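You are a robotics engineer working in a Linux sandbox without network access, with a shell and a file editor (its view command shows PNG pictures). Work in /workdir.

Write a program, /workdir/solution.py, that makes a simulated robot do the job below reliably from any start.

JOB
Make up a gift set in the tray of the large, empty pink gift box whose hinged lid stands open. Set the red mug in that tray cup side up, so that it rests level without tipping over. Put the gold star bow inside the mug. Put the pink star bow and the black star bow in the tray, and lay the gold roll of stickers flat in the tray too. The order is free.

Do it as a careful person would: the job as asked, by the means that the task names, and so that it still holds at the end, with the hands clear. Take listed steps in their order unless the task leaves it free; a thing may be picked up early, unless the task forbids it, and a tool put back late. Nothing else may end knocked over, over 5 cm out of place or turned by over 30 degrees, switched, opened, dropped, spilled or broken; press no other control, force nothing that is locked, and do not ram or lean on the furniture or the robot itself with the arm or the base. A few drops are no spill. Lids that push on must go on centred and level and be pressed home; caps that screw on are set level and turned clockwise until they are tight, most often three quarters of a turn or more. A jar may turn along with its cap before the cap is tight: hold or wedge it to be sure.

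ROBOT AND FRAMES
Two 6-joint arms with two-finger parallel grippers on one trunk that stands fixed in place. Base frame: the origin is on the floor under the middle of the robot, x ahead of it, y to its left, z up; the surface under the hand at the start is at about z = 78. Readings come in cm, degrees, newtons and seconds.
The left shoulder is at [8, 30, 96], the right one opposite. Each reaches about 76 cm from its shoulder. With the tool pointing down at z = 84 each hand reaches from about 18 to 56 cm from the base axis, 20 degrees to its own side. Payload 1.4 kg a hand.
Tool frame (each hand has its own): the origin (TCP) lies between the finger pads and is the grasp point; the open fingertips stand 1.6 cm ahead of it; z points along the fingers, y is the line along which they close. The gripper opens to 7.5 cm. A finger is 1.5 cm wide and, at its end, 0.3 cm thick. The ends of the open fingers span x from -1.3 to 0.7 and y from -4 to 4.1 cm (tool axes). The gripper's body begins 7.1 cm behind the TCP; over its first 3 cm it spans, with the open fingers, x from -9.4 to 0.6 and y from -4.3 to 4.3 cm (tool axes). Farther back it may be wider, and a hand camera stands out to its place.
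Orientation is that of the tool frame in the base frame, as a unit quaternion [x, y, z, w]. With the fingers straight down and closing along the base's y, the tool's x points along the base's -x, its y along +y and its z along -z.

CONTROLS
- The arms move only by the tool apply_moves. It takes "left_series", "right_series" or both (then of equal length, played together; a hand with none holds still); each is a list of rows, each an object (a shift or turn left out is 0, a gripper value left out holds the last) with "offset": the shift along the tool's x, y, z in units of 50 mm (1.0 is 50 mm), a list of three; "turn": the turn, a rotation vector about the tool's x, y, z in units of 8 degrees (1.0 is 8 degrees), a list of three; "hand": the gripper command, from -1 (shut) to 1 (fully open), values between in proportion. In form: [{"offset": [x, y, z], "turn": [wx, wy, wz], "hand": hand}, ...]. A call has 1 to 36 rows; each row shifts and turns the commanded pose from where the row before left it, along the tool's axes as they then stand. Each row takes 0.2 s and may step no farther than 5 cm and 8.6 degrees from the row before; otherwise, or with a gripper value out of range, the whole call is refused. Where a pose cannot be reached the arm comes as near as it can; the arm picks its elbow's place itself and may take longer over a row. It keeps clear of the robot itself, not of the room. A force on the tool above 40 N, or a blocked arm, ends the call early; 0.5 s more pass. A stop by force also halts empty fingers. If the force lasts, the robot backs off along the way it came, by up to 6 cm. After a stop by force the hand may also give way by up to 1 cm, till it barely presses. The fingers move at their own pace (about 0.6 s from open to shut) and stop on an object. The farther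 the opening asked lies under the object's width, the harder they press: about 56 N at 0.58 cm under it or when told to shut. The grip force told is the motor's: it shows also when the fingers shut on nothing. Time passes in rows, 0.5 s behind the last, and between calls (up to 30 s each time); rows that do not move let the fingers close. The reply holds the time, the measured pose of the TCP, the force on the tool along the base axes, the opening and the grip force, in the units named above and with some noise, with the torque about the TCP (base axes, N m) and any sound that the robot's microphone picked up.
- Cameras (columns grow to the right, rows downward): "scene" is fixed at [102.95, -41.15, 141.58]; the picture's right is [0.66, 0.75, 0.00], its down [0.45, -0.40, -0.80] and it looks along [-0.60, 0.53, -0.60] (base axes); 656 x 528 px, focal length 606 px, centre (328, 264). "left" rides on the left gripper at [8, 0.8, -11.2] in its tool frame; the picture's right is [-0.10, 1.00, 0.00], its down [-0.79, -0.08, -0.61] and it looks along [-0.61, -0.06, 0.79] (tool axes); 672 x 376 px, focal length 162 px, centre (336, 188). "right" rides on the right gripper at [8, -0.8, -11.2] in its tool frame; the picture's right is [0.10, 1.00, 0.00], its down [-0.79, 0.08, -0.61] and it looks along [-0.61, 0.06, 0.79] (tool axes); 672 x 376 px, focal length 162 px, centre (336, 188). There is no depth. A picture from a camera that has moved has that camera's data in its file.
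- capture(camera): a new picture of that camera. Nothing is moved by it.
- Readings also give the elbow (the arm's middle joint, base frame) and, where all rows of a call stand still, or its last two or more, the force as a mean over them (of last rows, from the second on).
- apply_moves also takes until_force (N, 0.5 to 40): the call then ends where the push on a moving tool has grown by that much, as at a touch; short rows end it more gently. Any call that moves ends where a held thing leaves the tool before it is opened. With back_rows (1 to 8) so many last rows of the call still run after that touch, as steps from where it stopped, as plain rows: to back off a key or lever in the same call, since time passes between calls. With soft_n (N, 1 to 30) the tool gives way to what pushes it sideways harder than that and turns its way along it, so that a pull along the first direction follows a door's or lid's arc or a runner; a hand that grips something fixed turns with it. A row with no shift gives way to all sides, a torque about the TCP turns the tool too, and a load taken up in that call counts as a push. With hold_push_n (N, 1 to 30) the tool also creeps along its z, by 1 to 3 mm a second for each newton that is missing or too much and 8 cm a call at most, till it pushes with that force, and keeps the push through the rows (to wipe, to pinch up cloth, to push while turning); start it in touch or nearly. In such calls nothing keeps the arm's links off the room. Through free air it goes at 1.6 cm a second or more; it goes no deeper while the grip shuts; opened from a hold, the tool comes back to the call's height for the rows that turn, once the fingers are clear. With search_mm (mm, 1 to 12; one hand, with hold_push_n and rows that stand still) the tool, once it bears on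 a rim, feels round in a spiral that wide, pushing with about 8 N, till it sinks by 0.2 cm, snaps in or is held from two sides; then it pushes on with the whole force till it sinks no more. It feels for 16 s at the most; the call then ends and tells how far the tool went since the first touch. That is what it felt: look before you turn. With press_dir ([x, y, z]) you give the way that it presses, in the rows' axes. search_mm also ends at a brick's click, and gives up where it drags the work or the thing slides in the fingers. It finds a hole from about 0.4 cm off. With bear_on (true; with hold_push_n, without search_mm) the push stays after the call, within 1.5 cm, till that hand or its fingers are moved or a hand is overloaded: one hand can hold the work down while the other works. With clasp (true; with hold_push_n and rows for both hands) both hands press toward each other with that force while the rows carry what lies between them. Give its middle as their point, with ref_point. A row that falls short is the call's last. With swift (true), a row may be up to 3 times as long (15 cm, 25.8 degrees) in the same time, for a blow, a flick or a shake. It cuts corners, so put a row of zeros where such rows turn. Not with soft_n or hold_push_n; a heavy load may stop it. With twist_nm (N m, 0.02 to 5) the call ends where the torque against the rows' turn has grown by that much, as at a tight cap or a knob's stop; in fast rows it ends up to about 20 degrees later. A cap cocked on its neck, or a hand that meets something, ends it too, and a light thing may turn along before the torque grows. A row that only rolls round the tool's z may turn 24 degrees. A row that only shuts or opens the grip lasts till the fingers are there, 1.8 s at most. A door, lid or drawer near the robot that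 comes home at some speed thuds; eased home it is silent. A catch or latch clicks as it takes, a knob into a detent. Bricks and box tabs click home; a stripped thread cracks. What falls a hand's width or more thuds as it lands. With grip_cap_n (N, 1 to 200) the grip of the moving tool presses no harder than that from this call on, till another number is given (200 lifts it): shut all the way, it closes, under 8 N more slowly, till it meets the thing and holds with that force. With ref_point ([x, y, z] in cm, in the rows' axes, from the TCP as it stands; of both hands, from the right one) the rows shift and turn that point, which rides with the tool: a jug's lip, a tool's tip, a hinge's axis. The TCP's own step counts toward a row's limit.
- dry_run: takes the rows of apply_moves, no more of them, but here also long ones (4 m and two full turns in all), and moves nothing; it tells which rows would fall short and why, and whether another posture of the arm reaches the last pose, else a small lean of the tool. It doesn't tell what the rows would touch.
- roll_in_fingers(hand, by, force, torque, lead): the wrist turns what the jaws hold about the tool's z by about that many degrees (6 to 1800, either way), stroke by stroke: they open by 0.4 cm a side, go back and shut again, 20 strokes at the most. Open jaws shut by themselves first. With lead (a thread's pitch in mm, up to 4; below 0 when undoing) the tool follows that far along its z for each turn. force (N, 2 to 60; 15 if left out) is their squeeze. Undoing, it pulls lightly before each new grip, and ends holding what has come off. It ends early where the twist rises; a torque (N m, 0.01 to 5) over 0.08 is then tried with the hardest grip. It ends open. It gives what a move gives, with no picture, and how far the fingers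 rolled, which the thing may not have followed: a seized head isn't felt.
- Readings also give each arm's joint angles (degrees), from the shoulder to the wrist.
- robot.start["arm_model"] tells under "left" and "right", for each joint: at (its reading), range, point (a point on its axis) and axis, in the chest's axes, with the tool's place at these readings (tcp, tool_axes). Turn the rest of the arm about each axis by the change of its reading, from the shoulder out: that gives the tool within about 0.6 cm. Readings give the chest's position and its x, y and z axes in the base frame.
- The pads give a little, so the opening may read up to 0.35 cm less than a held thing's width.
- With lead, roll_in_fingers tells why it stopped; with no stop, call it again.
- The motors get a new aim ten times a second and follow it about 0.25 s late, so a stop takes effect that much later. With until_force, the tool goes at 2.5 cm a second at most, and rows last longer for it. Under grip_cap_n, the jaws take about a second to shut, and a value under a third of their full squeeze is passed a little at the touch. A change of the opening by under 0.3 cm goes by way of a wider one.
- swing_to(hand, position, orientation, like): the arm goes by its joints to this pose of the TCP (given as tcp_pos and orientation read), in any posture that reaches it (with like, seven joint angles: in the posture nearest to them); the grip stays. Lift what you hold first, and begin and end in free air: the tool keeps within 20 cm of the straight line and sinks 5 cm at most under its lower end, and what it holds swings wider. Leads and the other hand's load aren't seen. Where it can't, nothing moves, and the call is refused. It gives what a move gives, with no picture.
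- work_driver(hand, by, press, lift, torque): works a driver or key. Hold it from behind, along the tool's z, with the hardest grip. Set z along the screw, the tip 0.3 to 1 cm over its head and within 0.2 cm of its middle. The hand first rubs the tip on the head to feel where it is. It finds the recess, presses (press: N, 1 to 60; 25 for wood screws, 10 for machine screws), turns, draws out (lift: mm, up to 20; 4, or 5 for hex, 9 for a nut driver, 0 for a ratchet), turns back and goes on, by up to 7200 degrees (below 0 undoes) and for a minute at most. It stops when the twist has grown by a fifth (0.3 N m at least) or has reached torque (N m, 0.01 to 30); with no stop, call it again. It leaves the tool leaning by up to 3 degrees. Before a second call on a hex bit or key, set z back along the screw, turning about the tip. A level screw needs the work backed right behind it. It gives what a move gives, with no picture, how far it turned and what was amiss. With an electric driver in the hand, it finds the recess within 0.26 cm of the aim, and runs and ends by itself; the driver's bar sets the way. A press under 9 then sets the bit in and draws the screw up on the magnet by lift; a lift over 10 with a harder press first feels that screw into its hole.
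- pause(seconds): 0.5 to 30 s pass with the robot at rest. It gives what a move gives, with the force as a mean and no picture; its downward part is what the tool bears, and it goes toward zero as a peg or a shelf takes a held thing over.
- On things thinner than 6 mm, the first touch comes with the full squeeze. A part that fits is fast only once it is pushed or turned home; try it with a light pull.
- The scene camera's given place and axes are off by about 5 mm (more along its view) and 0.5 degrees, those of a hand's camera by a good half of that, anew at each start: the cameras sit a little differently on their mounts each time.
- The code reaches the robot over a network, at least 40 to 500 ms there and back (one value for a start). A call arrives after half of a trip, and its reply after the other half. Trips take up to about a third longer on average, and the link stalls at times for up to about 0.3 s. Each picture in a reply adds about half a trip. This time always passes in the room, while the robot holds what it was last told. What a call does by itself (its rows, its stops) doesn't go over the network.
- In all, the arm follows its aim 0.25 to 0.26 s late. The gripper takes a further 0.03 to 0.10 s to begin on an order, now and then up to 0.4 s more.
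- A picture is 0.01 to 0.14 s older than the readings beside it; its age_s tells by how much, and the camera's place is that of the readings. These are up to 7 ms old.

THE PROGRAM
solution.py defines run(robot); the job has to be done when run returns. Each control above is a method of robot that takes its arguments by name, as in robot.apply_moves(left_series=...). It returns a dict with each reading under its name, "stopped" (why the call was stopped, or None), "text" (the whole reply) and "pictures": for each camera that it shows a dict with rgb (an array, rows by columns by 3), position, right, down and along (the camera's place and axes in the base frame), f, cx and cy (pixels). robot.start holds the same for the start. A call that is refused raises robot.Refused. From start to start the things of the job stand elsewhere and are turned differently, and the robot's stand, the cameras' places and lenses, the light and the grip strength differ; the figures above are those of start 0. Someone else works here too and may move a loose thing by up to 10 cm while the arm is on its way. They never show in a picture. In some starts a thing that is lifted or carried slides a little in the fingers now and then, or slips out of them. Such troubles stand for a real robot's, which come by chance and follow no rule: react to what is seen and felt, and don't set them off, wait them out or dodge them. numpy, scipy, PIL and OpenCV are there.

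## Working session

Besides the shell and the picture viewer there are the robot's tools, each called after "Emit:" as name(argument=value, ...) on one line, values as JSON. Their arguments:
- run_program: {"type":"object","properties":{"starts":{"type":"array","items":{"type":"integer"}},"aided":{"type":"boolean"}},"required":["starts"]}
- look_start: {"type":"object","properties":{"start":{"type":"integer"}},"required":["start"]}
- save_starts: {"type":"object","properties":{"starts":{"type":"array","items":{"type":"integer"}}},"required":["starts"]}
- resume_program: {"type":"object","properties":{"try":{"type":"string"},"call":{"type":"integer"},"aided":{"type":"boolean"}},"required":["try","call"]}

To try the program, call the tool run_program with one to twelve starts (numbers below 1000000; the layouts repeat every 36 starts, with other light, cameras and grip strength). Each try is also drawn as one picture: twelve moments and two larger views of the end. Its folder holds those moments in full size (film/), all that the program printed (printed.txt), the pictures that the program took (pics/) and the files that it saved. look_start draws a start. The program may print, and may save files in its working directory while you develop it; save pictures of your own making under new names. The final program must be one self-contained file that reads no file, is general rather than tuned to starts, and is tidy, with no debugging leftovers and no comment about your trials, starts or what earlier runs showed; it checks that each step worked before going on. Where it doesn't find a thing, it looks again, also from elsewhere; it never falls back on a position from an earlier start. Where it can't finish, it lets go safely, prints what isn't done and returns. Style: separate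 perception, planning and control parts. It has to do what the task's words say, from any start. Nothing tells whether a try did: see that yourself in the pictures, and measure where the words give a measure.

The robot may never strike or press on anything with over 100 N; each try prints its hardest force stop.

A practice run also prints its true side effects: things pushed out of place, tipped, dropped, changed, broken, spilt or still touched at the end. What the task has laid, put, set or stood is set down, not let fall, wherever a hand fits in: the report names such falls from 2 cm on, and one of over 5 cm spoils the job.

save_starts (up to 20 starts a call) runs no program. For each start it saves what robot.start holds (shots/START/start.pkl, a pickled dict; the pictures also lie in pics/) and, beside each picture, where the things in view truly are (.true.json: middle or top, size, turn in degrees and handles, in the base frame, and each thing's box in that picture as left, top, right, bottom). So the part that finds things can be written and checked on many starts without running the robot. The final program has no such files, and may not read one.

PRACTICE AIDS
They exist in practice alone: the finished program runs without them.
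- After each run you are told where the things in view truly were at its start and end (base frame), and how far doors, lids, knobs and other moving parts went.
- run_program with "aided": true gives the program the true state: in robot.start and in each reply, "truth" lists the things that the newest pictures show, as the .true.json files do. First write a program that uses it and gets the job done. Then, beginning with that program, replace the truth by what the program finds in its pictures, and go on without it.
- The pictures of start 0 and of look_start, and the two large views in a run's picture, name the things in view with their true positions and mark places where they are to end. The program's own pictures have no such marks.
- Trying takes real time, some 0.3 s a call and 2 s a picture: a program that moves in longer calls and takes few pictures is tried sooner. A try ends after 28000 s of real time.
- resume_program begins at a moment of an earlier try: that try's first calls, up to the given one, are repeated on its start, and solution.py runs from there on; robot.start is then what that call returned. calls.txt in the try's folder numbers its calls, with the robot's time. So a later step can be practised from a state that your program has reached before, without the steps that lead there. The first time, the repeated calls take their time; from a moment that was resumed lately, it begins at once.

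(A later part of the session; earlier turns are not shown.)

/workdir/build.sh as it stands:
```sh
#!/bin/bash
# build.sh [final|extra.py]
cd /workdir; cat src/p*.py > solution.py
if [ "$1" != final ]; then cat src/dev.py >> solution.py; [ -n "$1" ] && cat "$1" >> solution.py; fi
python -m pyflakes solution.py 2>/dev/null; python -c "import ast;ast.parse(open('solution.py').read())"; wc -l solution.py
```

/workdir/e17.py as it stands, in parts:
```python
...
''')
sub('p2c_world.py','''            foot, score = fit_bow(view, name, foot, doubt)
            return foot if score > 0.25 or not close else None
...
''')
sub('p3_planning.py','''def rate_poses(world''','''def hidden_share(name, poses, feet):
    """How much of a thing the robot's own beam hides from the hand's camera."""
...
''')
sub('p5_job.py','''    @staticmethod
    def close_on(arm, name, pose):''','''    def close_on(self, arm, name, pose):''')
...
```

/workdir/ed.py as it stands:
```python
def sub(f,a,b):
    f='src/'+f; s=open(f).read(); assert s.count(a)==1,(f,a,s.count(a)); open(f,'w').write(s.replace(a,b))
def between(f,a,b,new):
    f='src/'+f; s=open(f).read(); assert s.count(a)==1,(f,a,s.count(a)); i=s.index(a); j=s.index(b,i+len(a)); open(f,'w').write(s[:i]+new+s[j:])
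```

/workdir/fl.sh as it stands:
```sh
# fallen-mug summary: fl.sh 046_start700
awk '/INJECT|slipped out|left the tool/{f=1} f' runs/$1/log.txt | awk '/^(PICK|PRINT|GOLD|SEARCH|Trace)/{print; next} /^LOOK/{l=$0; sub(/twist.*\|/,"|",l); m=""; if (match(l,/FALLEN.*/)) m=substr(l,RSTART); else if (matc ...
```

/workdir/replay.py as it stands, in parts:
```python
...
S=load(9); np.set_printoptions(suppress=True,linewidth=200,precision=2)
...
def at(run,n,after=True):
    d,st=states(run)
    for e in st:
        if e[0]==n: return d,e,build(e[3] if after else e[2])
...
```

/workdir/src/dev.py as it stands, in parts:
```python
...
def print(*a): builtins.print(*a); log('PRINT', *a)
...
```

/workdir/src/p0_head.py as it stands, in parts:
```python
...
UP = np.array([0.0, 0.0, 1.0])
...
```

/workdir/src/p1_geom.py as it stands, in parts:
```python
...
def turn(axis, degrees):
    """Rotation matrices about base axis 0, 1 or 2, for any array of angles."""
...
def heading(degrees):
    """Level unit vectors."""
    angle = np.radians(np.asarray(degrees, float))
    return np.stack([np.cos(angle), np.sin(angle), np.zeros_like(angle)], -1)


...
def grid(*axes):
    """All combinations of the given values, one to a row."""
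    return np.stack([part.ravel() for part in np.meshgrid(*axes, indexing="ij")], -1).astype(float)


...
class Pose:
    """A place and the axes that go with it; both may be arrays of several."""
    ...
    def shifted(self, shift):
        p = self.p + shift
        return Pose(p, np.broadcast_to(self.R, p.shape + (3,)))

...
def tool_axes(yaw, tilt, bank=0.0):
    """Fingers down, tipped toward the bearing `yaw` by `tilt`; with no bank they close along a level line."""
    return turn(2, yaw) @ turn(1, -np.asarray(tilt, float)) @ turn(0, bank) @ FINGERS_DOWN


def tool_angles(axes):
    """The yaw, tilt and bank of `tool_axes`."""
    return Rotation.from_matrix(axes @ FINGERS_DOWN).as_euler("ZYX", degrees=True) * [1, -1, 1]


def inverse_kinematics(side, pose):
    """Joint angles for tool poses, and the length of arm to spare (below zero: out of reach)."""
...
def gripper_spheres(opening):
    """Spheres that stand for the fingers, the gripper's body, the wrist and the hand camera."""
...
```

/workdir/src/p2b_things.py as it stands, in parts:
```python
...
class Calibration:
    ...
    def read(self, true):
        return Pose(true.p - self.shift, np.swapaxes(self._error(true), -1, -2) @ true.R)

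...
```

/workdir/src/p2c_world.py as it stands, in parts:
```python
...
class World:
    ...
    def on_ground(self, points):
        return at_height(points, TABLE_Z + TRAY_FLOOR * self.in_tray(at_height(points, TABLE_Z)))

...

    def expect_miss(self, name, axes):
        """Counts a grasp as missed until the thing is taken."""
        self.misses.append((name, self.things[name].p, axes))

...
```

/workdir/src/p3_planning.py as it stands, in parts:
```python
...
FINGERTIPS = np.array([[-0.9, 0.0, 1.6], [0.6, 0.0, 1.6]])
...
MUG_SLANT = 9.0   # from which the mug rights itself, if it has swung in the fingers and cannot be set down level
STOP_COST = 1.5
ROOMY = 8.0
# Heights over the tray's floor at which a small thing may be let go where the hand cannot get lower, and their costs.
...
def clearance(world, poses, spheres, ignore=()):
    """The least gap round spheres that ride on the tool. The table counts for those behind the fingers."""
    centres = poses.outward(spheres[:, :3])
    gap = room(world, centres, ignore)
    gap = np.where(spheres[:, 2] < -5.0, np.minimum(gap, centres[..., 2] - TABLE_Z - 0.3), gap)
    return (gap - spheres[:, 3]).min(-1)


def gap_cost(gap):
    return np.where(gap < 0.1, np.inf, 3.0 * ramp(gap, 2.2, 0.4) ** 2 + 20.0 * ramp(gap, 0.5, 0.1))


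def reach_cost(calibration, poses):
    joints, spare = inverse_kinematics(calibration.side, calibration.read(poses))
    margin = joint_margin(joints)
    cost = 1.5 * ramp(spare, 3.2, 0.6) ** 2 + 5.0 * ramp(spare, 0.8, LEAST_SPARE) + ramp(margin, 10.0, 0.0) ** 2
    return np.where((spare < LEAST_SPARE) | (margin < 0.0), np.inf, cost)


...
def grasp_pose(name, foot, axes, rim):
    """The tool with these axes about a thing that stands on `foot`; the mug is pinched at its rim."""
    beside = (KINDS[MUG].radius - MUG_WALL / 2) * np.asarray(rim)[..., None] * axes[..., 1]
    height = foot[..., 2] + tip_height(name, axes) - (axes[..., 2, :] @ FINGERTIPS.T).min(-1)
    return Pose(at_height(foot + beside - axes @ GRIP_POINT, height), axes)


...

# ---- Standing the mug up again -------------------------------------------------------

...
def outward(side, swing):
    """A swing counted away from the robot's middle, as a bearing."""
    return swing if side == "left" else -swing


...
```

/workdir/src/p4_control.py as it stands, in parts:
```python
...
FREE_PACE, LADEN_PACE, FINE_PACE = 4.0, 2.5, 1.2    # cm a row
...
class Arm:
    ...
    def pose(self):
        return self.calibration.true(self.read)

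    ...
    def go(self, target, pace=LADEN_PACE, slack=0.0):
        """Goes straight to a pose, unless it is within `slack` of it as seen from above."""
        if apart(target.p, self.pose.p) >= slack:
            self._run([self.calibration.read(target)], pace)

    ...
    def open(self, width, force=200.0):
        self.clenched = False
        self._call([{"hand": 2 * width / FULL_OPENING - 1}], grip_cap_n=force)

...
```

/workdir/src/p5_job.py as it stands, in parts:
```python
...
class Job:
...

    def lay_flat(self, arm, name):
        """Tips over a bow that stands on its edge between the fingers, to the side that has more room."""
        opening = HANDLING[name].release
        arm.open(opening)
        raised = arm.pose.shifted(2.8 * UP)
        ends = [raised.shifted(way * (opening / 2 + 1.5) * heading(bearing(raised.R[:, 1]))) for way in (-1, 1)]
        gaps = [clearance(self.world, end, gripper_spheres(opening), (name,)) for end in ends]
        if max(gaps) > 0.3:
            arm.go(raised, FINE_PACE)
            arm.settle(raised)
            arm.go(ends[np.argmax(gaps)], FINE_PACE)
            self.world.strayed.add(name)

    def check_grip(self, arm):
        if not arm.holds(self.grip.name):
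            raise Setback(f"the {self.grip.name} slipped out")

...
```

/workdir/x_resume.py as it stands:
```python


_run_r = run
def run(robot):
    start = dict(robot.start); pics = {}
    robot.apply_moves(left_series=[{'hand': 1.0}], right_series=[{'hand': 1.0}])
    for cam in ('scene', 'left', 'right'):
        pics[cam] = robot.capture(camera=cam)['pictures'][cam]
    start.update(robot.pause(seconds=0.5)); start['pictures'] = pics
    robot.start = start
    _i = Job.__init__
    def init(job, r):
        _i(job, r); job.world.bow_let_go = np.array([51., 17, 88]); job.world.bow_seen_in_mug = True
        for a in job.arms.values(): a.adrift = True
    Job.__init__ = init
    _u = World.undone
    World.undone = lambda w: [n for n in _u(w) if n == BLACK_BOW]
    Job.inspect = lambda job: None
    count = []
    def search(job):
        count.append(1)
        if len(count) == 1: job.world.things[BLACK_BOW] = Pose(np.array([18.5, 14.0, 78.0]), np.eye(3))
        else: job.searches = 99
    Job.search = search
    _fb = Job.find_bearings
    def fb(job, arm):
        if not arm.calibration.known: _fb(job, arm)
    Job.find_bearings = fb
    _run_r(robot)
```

```bash
cd /workdir; cp final_v5.py solution.py; awk '/PICK/{f=1} f' runs/067_start1088/log.txt | sed -E 's/lag \[[^]]*\] \[[^]]*\]//; s/twist.*\|//; s/red mu\[[^]]*\]//; s/gold r\[[^]]*\]//; s/pink s\[[^]]*\]//; s/(mug|seal)\[[^]]*\]//g; s/star\[ ?[56][^]]*\]//g; s/ +/ /g' | cut -c1-100 | head -48
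```

```text
PICK black star bow left [ 8. -15. 0.] rim 0 -> table [27. 6. 78.] cost 9.1
 [8] t222.2 l rows 1 at [39.42 5.28 96.84] [-32. 34. -4.] F [-4. 1. -1.] w 7.47 g 0.1 
 [9] t225.4 l rows 11 at [18.32 14.18 91.49] [ 8. -15. 1.] F [ 4. -3. 0.] w 7.47 g 0.0 
LOOK [11] left True black [18.5 14. ] h3
 truth star[18.7 11.2 80.4]tilt90 yaw-169.0 
 [12] t229.2 l rows 4 at [18.43 13.78 83.28] [ 8. -14. -1.] F [ 0. -1. 3.] w 7.47 g 0.0 
LOOK [13] left True black [18.5 14. ] h3
 truth star[18.7 11.2 80.4]tilt90 yaw-169.0<tool [-0.3 -2.5 2.9]> 
 [14] t231.2 l rows 1 at [18.41 14.02 82.9 ] [ 8. -15. 0.] F [-1. 1. 1.] w 7.47 g 0.0 
 settled 1 err [-0.05 -0.04 0.08] rot 0.5
 [15] t232.4 l rows 1 at [18.39 14.03 81.95] [ 8. -15. -0.] F [-0. 0. 2.] w 7.47 g 0.1 
 [16] t233.6 l rows 1 at [18.39 14.01 80.93] [ 8. -15. 0.] F [ 1. -1. 2.] w 7.47 g 0.0 
 [17] t234.7 l rows 1 at [18.36 14.01 80.22] [ 8. -15. 0.] F [ 1. -1. 1.] w 7.47 g 0.1 
 lowered 3 err [ 0. -0.03 -0.04] rot 0.5
 [18] t238.8 l rows 1 at [18.25 14.09 80.07] [ 8. -16. 0.] F [0. 0. 0.] w 1.88 g 22.2 
 [19] t239.9 l rows 1 at [18.26 14.09 80.07] [ 8. -16. 0.] F [0. 1. 1.] w 1.88 g 22.9 
 [20] t241.4 l rows 1 at [18.25 14.08 80.07] [ 8. -16. 0.] F [-1. -0. 1.] w 6.06 g 0.1 
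 [21] t243.0 l rows 3 at [18.09 14.25 82.59] [ 8. -16. 1.] F [ 0. 0. -2.] w 6.06 g 0.1 
 [22] t244.2 l rows 1 at [18.19 14.13 82.75] [ 8. -15. 0.] F [ 1. -0. -2.] w 6.06 g 0.0 
 settled 1 err [ 0.06 -0.05 0.12] rot 0.1
 [23] t246.0 l rows 4 at [18.88 9.92 82.77] [ 8. -15. -0.] F [-3. 4. 2.] w 6.06 g 0.1 
PRINT Setback: the black star bow stood on its edge
RECOVER [] set()
 [24] t247.9 l rows 5 at [18.75 10. 93.63] [ 8. -15. 0.] F [-0. 2. -2.] w 6.06 g 0.1 
LOOK [25] scene None | black [18.5 14. ] h3
 truth star[18.7 12.1 80.4]tilt90 yaw-172.0 
PICK black star bow left [ 8. -15. 0.] rim 0 -> table [27. 6. 78.] cost 14.1
 [26] t251.2 l rows 1 at [18.82 10.01 93.67] [ 8. -15. 0.] F [ 1. -1. -2.] w 7.5 g 0.1 
 [27] t252.9 l rows 3 at [18.24 13.78 91.83] [ 8. -15. -1.] F [-2. -0. 4.] w 7.5 g 0.1 
LOOK [29] left True black [18.5 14. ] h3
 truth star[18.7 12.1 80.4]tilt90 yaw-172.0 
 [30] t256.7 l rows 4 at [18.53 13.62 83.23] [ 8. -15. -0.] F [0. 0. 2.] w 7.5 g 0.1 
LOOK [31] left True black [18.5 14. ] h3
 truth star[18.7 12.1 80.4]tilt90 yaw-172.0<tool [-0.3 -1.3 2.8]> 
 [32] t258.8 l rows 1 at [18.34 13.95 82.78] [ 8. -15. 0.] F [ 0. -1. 2.] w 7.5 g 0.2 
 settled 1 err [0.03 0.03 0.2 ] rot 0.6
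LOOK [33] left False black [20. 10.2] h3
 truth star[18.7 12.1 80.4]tilt90 yaw-172.0<tool [-0.7 -1.9 2.4]> 
 [34] t261.3 l rows 4 at [19.72 10.9 82.46] [ 3. -14. -1.] F [-3. 3. -0.] w 7.5 g 0.0 
 [35] t262.6 l rows 1 at [19.73 10.29 82.14] [ 1. -14. -1.] F [-2. 2. 1.] w 7.5 g 0.1 
 [36] t263.7 l rows 1 at [20. 10.04 82.03] [ 1. -14. -1.] F [-2. 1. 1.] w 7.5 g 0.1 
 settled 3 err [-0.09 0.1 -0.2 ] rot 6.5
LOOK [37] left False black [20. 10.2] h3
 truth star[18.7 12.1 80.4]tilt90 yaw-172.0<tool [0.8 2.1 1.9]> 
 settled 0 err [-0.09 0.05 -0.26] rot 6.5
 [38] t265.8 l rows 1 at [20.17 9.87 81.25] [ 1. -14. -1.] F [-1. 2. 3.] w 7.5 g 0.0 
 [39] t266.9 l rows 1 at [19.95 10.01 80.23] [ 1. -14. -1.] F [-0. 2. 2.] w 7.5 g 0.1 
 [40] t268.2 l rows 1 at [19.95 10.1 79.61] [ 1. -14. -1.] F [-0. 1. 6.] w 7.49 g 0.0 
```

```bash
cd /workdir && cat > e18.py <<'E'
from ed import sub
s=open('src/p5_job.py').read()
old=s[s.index('    def lay_flat('):s.index('    def check_grip')]
sub('p5_job.py',old,'''    def lay_flat(self, arm, name):
        """Leans a bow that stands on its edge in the fingers well over, and draws them out from under it."""
        poses = plan_leaning(self.world, arm.calibration, name, arm.pose)
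        if poses is None:
            return
        arm.go(arm.pose.shifted(UP), FINE_PACE)
        arm.go(poses[0], FINE_PACE)
        arm.open(LEANING_OPENING)
        arm.go(poses[1], FINE_PACE)
        self.world.tip_over(name, poses[1].outward(3.0 * UP))

''')
sub('p3_planning.py','''# ---- Standing the mug up again''','''def plan_leaning(world, calibration, name, tool):
    """The tool leant about its fingertips to the roomier side, and then drawn back along the fingers; or None."""
    lean, back = grid((-40.0, 40.0), (0.0, 6.0)).T
    tips, axes = FINGERTIPS.mean(0), tool.R @ turn(0, lean)
    poses = Pose(tool.outward(tips) + 1.4 * UP - axes @ tips - back[:, None] * axes[..., 2], axes)
    gaps = clearance(world, poses, gripper_spheres(LEANING_OPENING), (name,))
    cost = (reach_cost(calibration, poses) + gap_cost(gaps)).reshape(2, 2).max(1)
    return poses[2 * cost.argmin() + np.arange(2)] if np.isfinite(cost.min()) else None


# ---- Standing the mug up again''')
sub('p3_planning.py','''STOP_COST = 1.5
''','''LEANING_OPENING = 3.2   # to let go of a bow that is held on its edge
STOP_COST = 1.5
''')
sub('p2c_world.py','''    def expect_miss(''','''    def tip_over(self, name, place):
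        """Notes that a bow has been laid over from its edge, with either side up."""
        self.things[name] = Pose(self.on_ground(place), np.eye(3))
        self.strayed.add(name)

    def expect_miss(''')
E
PYTHONPATH=. python3 e18.py; cat > hid4.py <<'E'
from replay import *
d,e,(W,A,_)=at('067_start1088',13)
n=S.BLACK_BOW
for foot,ax in (([18.5,14,78],(8,-15)),([30,14,78],(-30,20))):
  g=S.grasp_pose(n,np.array(foot,float),S.tool_axes(*ax),0)
  p=S.plan_leaning(W,A['left'].calibration,n,g); print(p and (p.p,S.tool_angles(p[0].R),p[1].outward(3.0*S.UP),S.clearance(W,p,S.gripper_spheres(3.2),(n,))))
E
python3 hid4.py && ./build.sh x_resume.py
```

```text
None
(array([[30.2 , 15.07, 81.16],
       [30.77, 19.2 , 85.48]]), array([-30.,  20., -40.]), array([30.49, 17.13, 83.32]), array([3., 3.]))
2677 solution.py
```

```bash
cd /workdir && cat > hid5.py <<'E'
from replay import *
d,e,(W,A,_)=at('067_start1088',13)
n=S.BLACK_BOW; c=A['left'].calibration
tool=S.grasp_pose(n,np.array([18.5,14,78.]),S.tool_axes(8,-15),0)
for out in (0,3,6):
  lean, back = S.grid((-40.0, 40.0), (0.0, 6.0)).T
  tips, axes = S.FINGERTIPS.mean(0), tool.R @ S.turn(0, lean)
  poses = S.Pose(tool.outward(tips) + [out,0,1.4] - axes @ tips - back[:, None] * axes[..., 2], axes)
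  print(out,S.clearance(W, poses, S.gripper_spheres(3.2), (n,)),S.reach_cost(c,poses),S.inverse_kinematics('left',c.read(poses))[0].round()[[0,2]].ravel())
E
python3 hid5.py; grep -n "JOINT_RANGE\|LIMITS" src/p1_geom.py | head -3
```

```text
0 [ 1.01  2.66  0.55 -0.39] [ 0. inf  0.  0.] [-52.  44. 103.  75.  11.  53.  -9.   8. 155.  18. -40.  19.]
3 [2.36 3.   2.36 2.26] [ 0. inf  0.  0.] [-48.  47.  97.  78.  14.  51.  -8.  13. 148.  21. -40.  18.]
6 [2.36 3.   2.36 3.  ] [0.07  inf 0.   0.  ] [-44.  51.  90.  81.  16.  48.  -7.  18. 140.  24. -40.  16.]
```

```bash
cd /workdir && cat > e19.py <<'E'
from ed import sub
s=open('src/p3_planning.py').read()
old=s[s.index('def plan_leaning('):s.index('# ---- Standing the mug up again')]
sub('p3_planning.py',old,'''def plan_leaning(world, calibration, name, tool):
    """The tool leant to one side, here or a little farther from the robot, and then drawn back; or None."""
    ahead, lean, back = grid((0.0, 2.0, 4.0), (-40.0, 40.0), (0.0, 6.0)).T
    tips, axes = FINGERTIPS.mean(0), tool.R @ turn(0, lean)
    places = tool.outward(tips) + np.outer(ahead, heading(0.0)) + 1.4 * UP
    poses = Pose(places - axes @ tips - back[:, None] * axes[..., 2], axes)
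    gaps = clearance(world, poses, gripper_spheres(LEANING_OPENING), (name,))
    cost = (reach_cost(calibration, poses) + gap_cost(gaps) + 0.2 * ahead).reshape(-1, 2).max(1)
    return poses[2 * cost.argmin() + np.arange(2)] if np.isfinite(cost.min()) else None


''')
sub('p5_job.py',"poses[1].outward(3.0 * UP)","poses[1].outward(FINGERTIPS.mean(0))")
E
PYTHONPATH=. python3 e19.py; python3 hid4.py && ./build.sh x_resume.py
```

```text
(array([[22.13, 14.99, 81.22],
       [22.77, 18.97, 85.66]]), array([  8., -15., -40.]), array([22.45, 16.98, 83.44]), array([2.36, 3.  ]))
(array([[30.2 , 15.07, 81.16],
       [30.77, 19.2 , 85.48]]), array([-30.,  20., -40.]), array([30.49, 17.13, 83.32]), array([3., 3.]))
2678 solution.py
```

Emit:
resume_program(try="064_start1088", call=113, aided=true)

```text
start 1088: the program ran to its end; ended at 314 s after 66 calls; force stops 0; side effects: none; picture: runs/068_start1088/film.png
truly, at the start (base frame, cm): mug middle [52.1, 15.5, 82.7], turned -65.0 degrees; pink large magnetic gift box tray top [62.0, -14.0, 78.2], turned -92.0 degrees; star bow middle [29.6, 29.4, 78.9], turned -9.0 degrees; star bow middle [30.2, 12.8, 78.9], turned -113.0 degrees; star bow middle [18.8, 14.3, 78.9], turned -105.0 degrees; seal sticker roll middle [29.9, -23.7, 79.5], turned -167.0 degrees; cord offcut middle [31.9, -32.0, 78.2]; black rag middle [32.4, -8.0, 78.2]; ribbon spool middle [53.0, 54.0, 79.4], turned -164.0 degrees; large magnetic gift box middle [62.0, -14.0, 81.5], turned -92.0 degrees; gold magnetic gift box ribbon tab middle [70.8, 20.0, 79.3], turned to 0.0 degrees (shut -150.0, open 150.0); pink sliding gift box ribbon tab middle [73.4, 44.0, 80.3], turned to -0.0 degrees (shut -150.0, open 150.0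); gold magnetic gift box lid middle [75.8, 20.0, 82.9], turned to -0.0 degrees (shut 0.0, open 125.0); magnetic gift box middle [77.0, 20.0, 80.5], turned -90.0 degrees; sliding gift box middle [51.0, 70.0, 80.2], turned -180.0 degrees; pink sliding gift box drawer middle [80.8, 44.0, 79.8], slid to -0.0 (shut 0.0, open 10.0)
truly, at the end (base frame, cm): mug middle [52.1, 15.5, 82.7], turned -65.0 degrees; pink large magnetic gift box tray top [62.0, -14.0, 78.2], turned -92.0 degrees; star bow middle [51.7, 17.0, 79.6], turned 16.0 degrees; star bow middle [66.7, -14.5, 79.2], turned -159.0 degrees; star bow middle [58.2, -23.2, 79.2], turned 5.0 degrees; seal sticker roll middle [55.0, -13.4, 79.8], turned 139.0 degrees; ribbon spool middle [53.0, 54.0, 79.4], turned -164.0 degrees; sliding gift box middle [51.0, 70.0, 80.2], turned -180.0 degrees; cord offcut middle [31.9, -32.0, 78.2]
truly, parts that move: gold magnetic gift box ribbon tab turns from -150 (shut) to 150 (open) degrees: 0 at the start, 0 to 0 on the way, 0 at the end; pink sliding gift box ribbon tab turns from -150 (shut) to 150 (open) degrees: -0 at the start, -0 to -0 on the way, -0 at the end; gold magnetic gift box lid turns from 0 (shut) to 125 (open) degrees: -0 at the start, -0 to -0 on the way, -0 at the end; pink sliding gift box drawer slides from 0 (shut) to 100 (open) mm: -0 at the start, -0 to -0 on the way, -0 at the end; pink magnetic gift box ribbon tab turns from -150 (shut) to 150 (open) degrees: 0 at the start, 0 to 0 on the way, 0 at the end; pink magnetic gift box lid turns from 0 (shut) to 125 (open) degrees: -0 at the start, -0 to -0 on the way, -0 at the end; pink large magnetic gift box lid turns from 0 (shut) to 125 (open) degrees: 125 at the start, 125 to 125 on the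 way, 125 at the end
Setback: the black star bow stood on its edge
The gift set is made up.
```

```bash
cd /workdir; cp final_v5.py solution.py; cat > sh1088.sh <<'E'
awk '/PICK/{f=1} f' runs/$1_start1088/log.txt | sed -E 's/lag \[[^]]*\] \[[^]]*\]//; s/twist.*\|//; s/red mu\[[^]]*\]//; s/gold r\[[^]]*\]//; s/pink s\[[^]]*\]//; s/(mug|seal)\[[^]]*\]//g; s/star\[ ?[56][^]]*\]//g; s/ +/ /g' | cut -c1-100 | grep -v "settled\|lowered" | sed -n $2p
E
bash sh1088.sh 068 12,42
```

```text
 [17] t234.8 l rows 1 at [18.33 13.89 80.24] [ 8. -15. -0.] F [-0. 2. 3.] w 7.47 g 0.1 
 [18] t238.7 l rows 1 at [18.23 14.05 79.99] [ 8. -15. 0.] F [-1. 1. -0.] w 1.83 g 22.4 
 [19] t239.9 l rows 1 at [18.22 14.04 80. ] [ 8. -15. 0.] F [-0. 0. -0.] w 1.83 g 22.1 
 [20] t241.0 l rows 1 at [18.28 14.01 80.73] [ 8. -15. 0.] F [ 3. -2. -2.] w 1.83 g 22.2 
 [21] t243.4 l rows 7 at [22.09 15.06 81.14] [ 9. -15. -39.] F [-0. -1. 2.] w 1.83 g 22.4 
 [22] t244.7 l rows 1 at [22.12 15.1 81.13] [ 9. -15. -39.] F [ 2. -2. 0.] w 3.23 g 0.0 
 [23] t246.6 l rows 5 at [22.35 18.87 85.35] [ 8. -16. -40.] F [-3. -1. -2.] w 3.23 g 0.1 
PRINT Setback: the black star bow stood on its edge
RECOVER [] set()
 [24] t248.4 l rows 4 at [22.25 18.81 93.7 ] [ 9. -16. -40.] F [-1. -1. -2.] w 3.23 g 0.0 
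LOOK [25] scene None | black [22.6 18. ] h3
 truth star[22.1 15.9 78.9]tilt180 yaw130.0 
 [26] t253.7 l rows 13 at [31.39 55.1 97.07] [45. 20. -0.] F [-4. -4. -2.] w 3.23 g 0.2 
PICK black star bow right [131. 45. 0.] rim 0 -> tray [ 57.13 -23.79 78.3 ] cost 1.7
 [28] t256.2 r rows 1 at [ 31.29 -55.34 97.08] [-45. 20. -0.] F [-1. 1. -1.] w 7.48 g 0.1 
 [29] t263.6 r rows 32 at [23.28 17.37 91.74] [131. 45. -1.] F [-8. -9. -3.] w 7.48 g 0.1 
LOOK [31] right False black [22.3 15.8] h3
 truth star[22.1 15.9 78.9]tilt180 yaw130.0 
 [32] t266.9 r rows 2 at [22.7 15.36 91. ] [130. 44. 1.] F [5. 7. 1.] w 7.48 g 0.1 
 [33] t268.8 r rows 4 at [22.94 15.42 83.66] [131. 44. -1.] F [0. 0. 2.] w 7.48 g 0.1 
LOOK [34] right False black [22.4 15.7] h3
 truth star[22.1 15.9 78.9]tilt180 yaw130.0<tool [2.8 0.3 4. ]> 
 [35] t270.7 r rows 1 at [22.81 15.12 82.84] [131. 44. 1.] F [-2. -3. 0.] w 7.48 g 0.1 
 [36] t271.9 r rows 1 at [22.87 15.15 82.19] [130. 44. 0.] F [-1. -0. 3.] w 7.48 g 0.1 
 [37] t273.0 r rows 1 at [22.88 15.16 81.17] [130. 44. 1.] F [0. 0. 3.] w 7.48 g 0.1 
 [38] t274.2 r rows 1 at [22.86 15.06 80.13] [130. 44. 1.] F [-0. 0. 2.] w 7.48 g 0.0 
 [39] t275.4 r rows 1 at [22.81 15.06 79.83] [130. 44. 1.] F [-3. -3. 2.] w 7.48 g 0.0 
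 [40] t277.7 r rows 1 at [22.79 15.23 79.82] [131. 45. 0.] F [-2. -2. 2.] w 5.07 g 22.3 
 [41] t278.9 r rows 1 at [22.79 15.23 79.83] [131. 45. 0.] F [-1. -2. 1.] w 5.07 g 23.0 
 [42] t280.5 r rows 3 at [22.58 14.89 81.79] [130. 45. 2.] F [ 0. 2. -3.] w 5.07 g 22.2 
 [43] t282.4 r rows 5 at [22.82 15.13 93.21] [130. 45. 1.] F [-2. -3. -3.] w 5.07 g 22.0 
```

```bash
cd /workdir && ./build.sh final && cp solution.py final_v6.py && rm -rf src_bak17 && cp -r src src_bak17 && awk 'length>120' solution.py | wc -l && python3 unused.py | tail -5; grep -n "open(\|pickle\|truth" solution.py | grep -v "arm.open\|def open\|self.open" | head
```

```text
2555 solution.py
0
```

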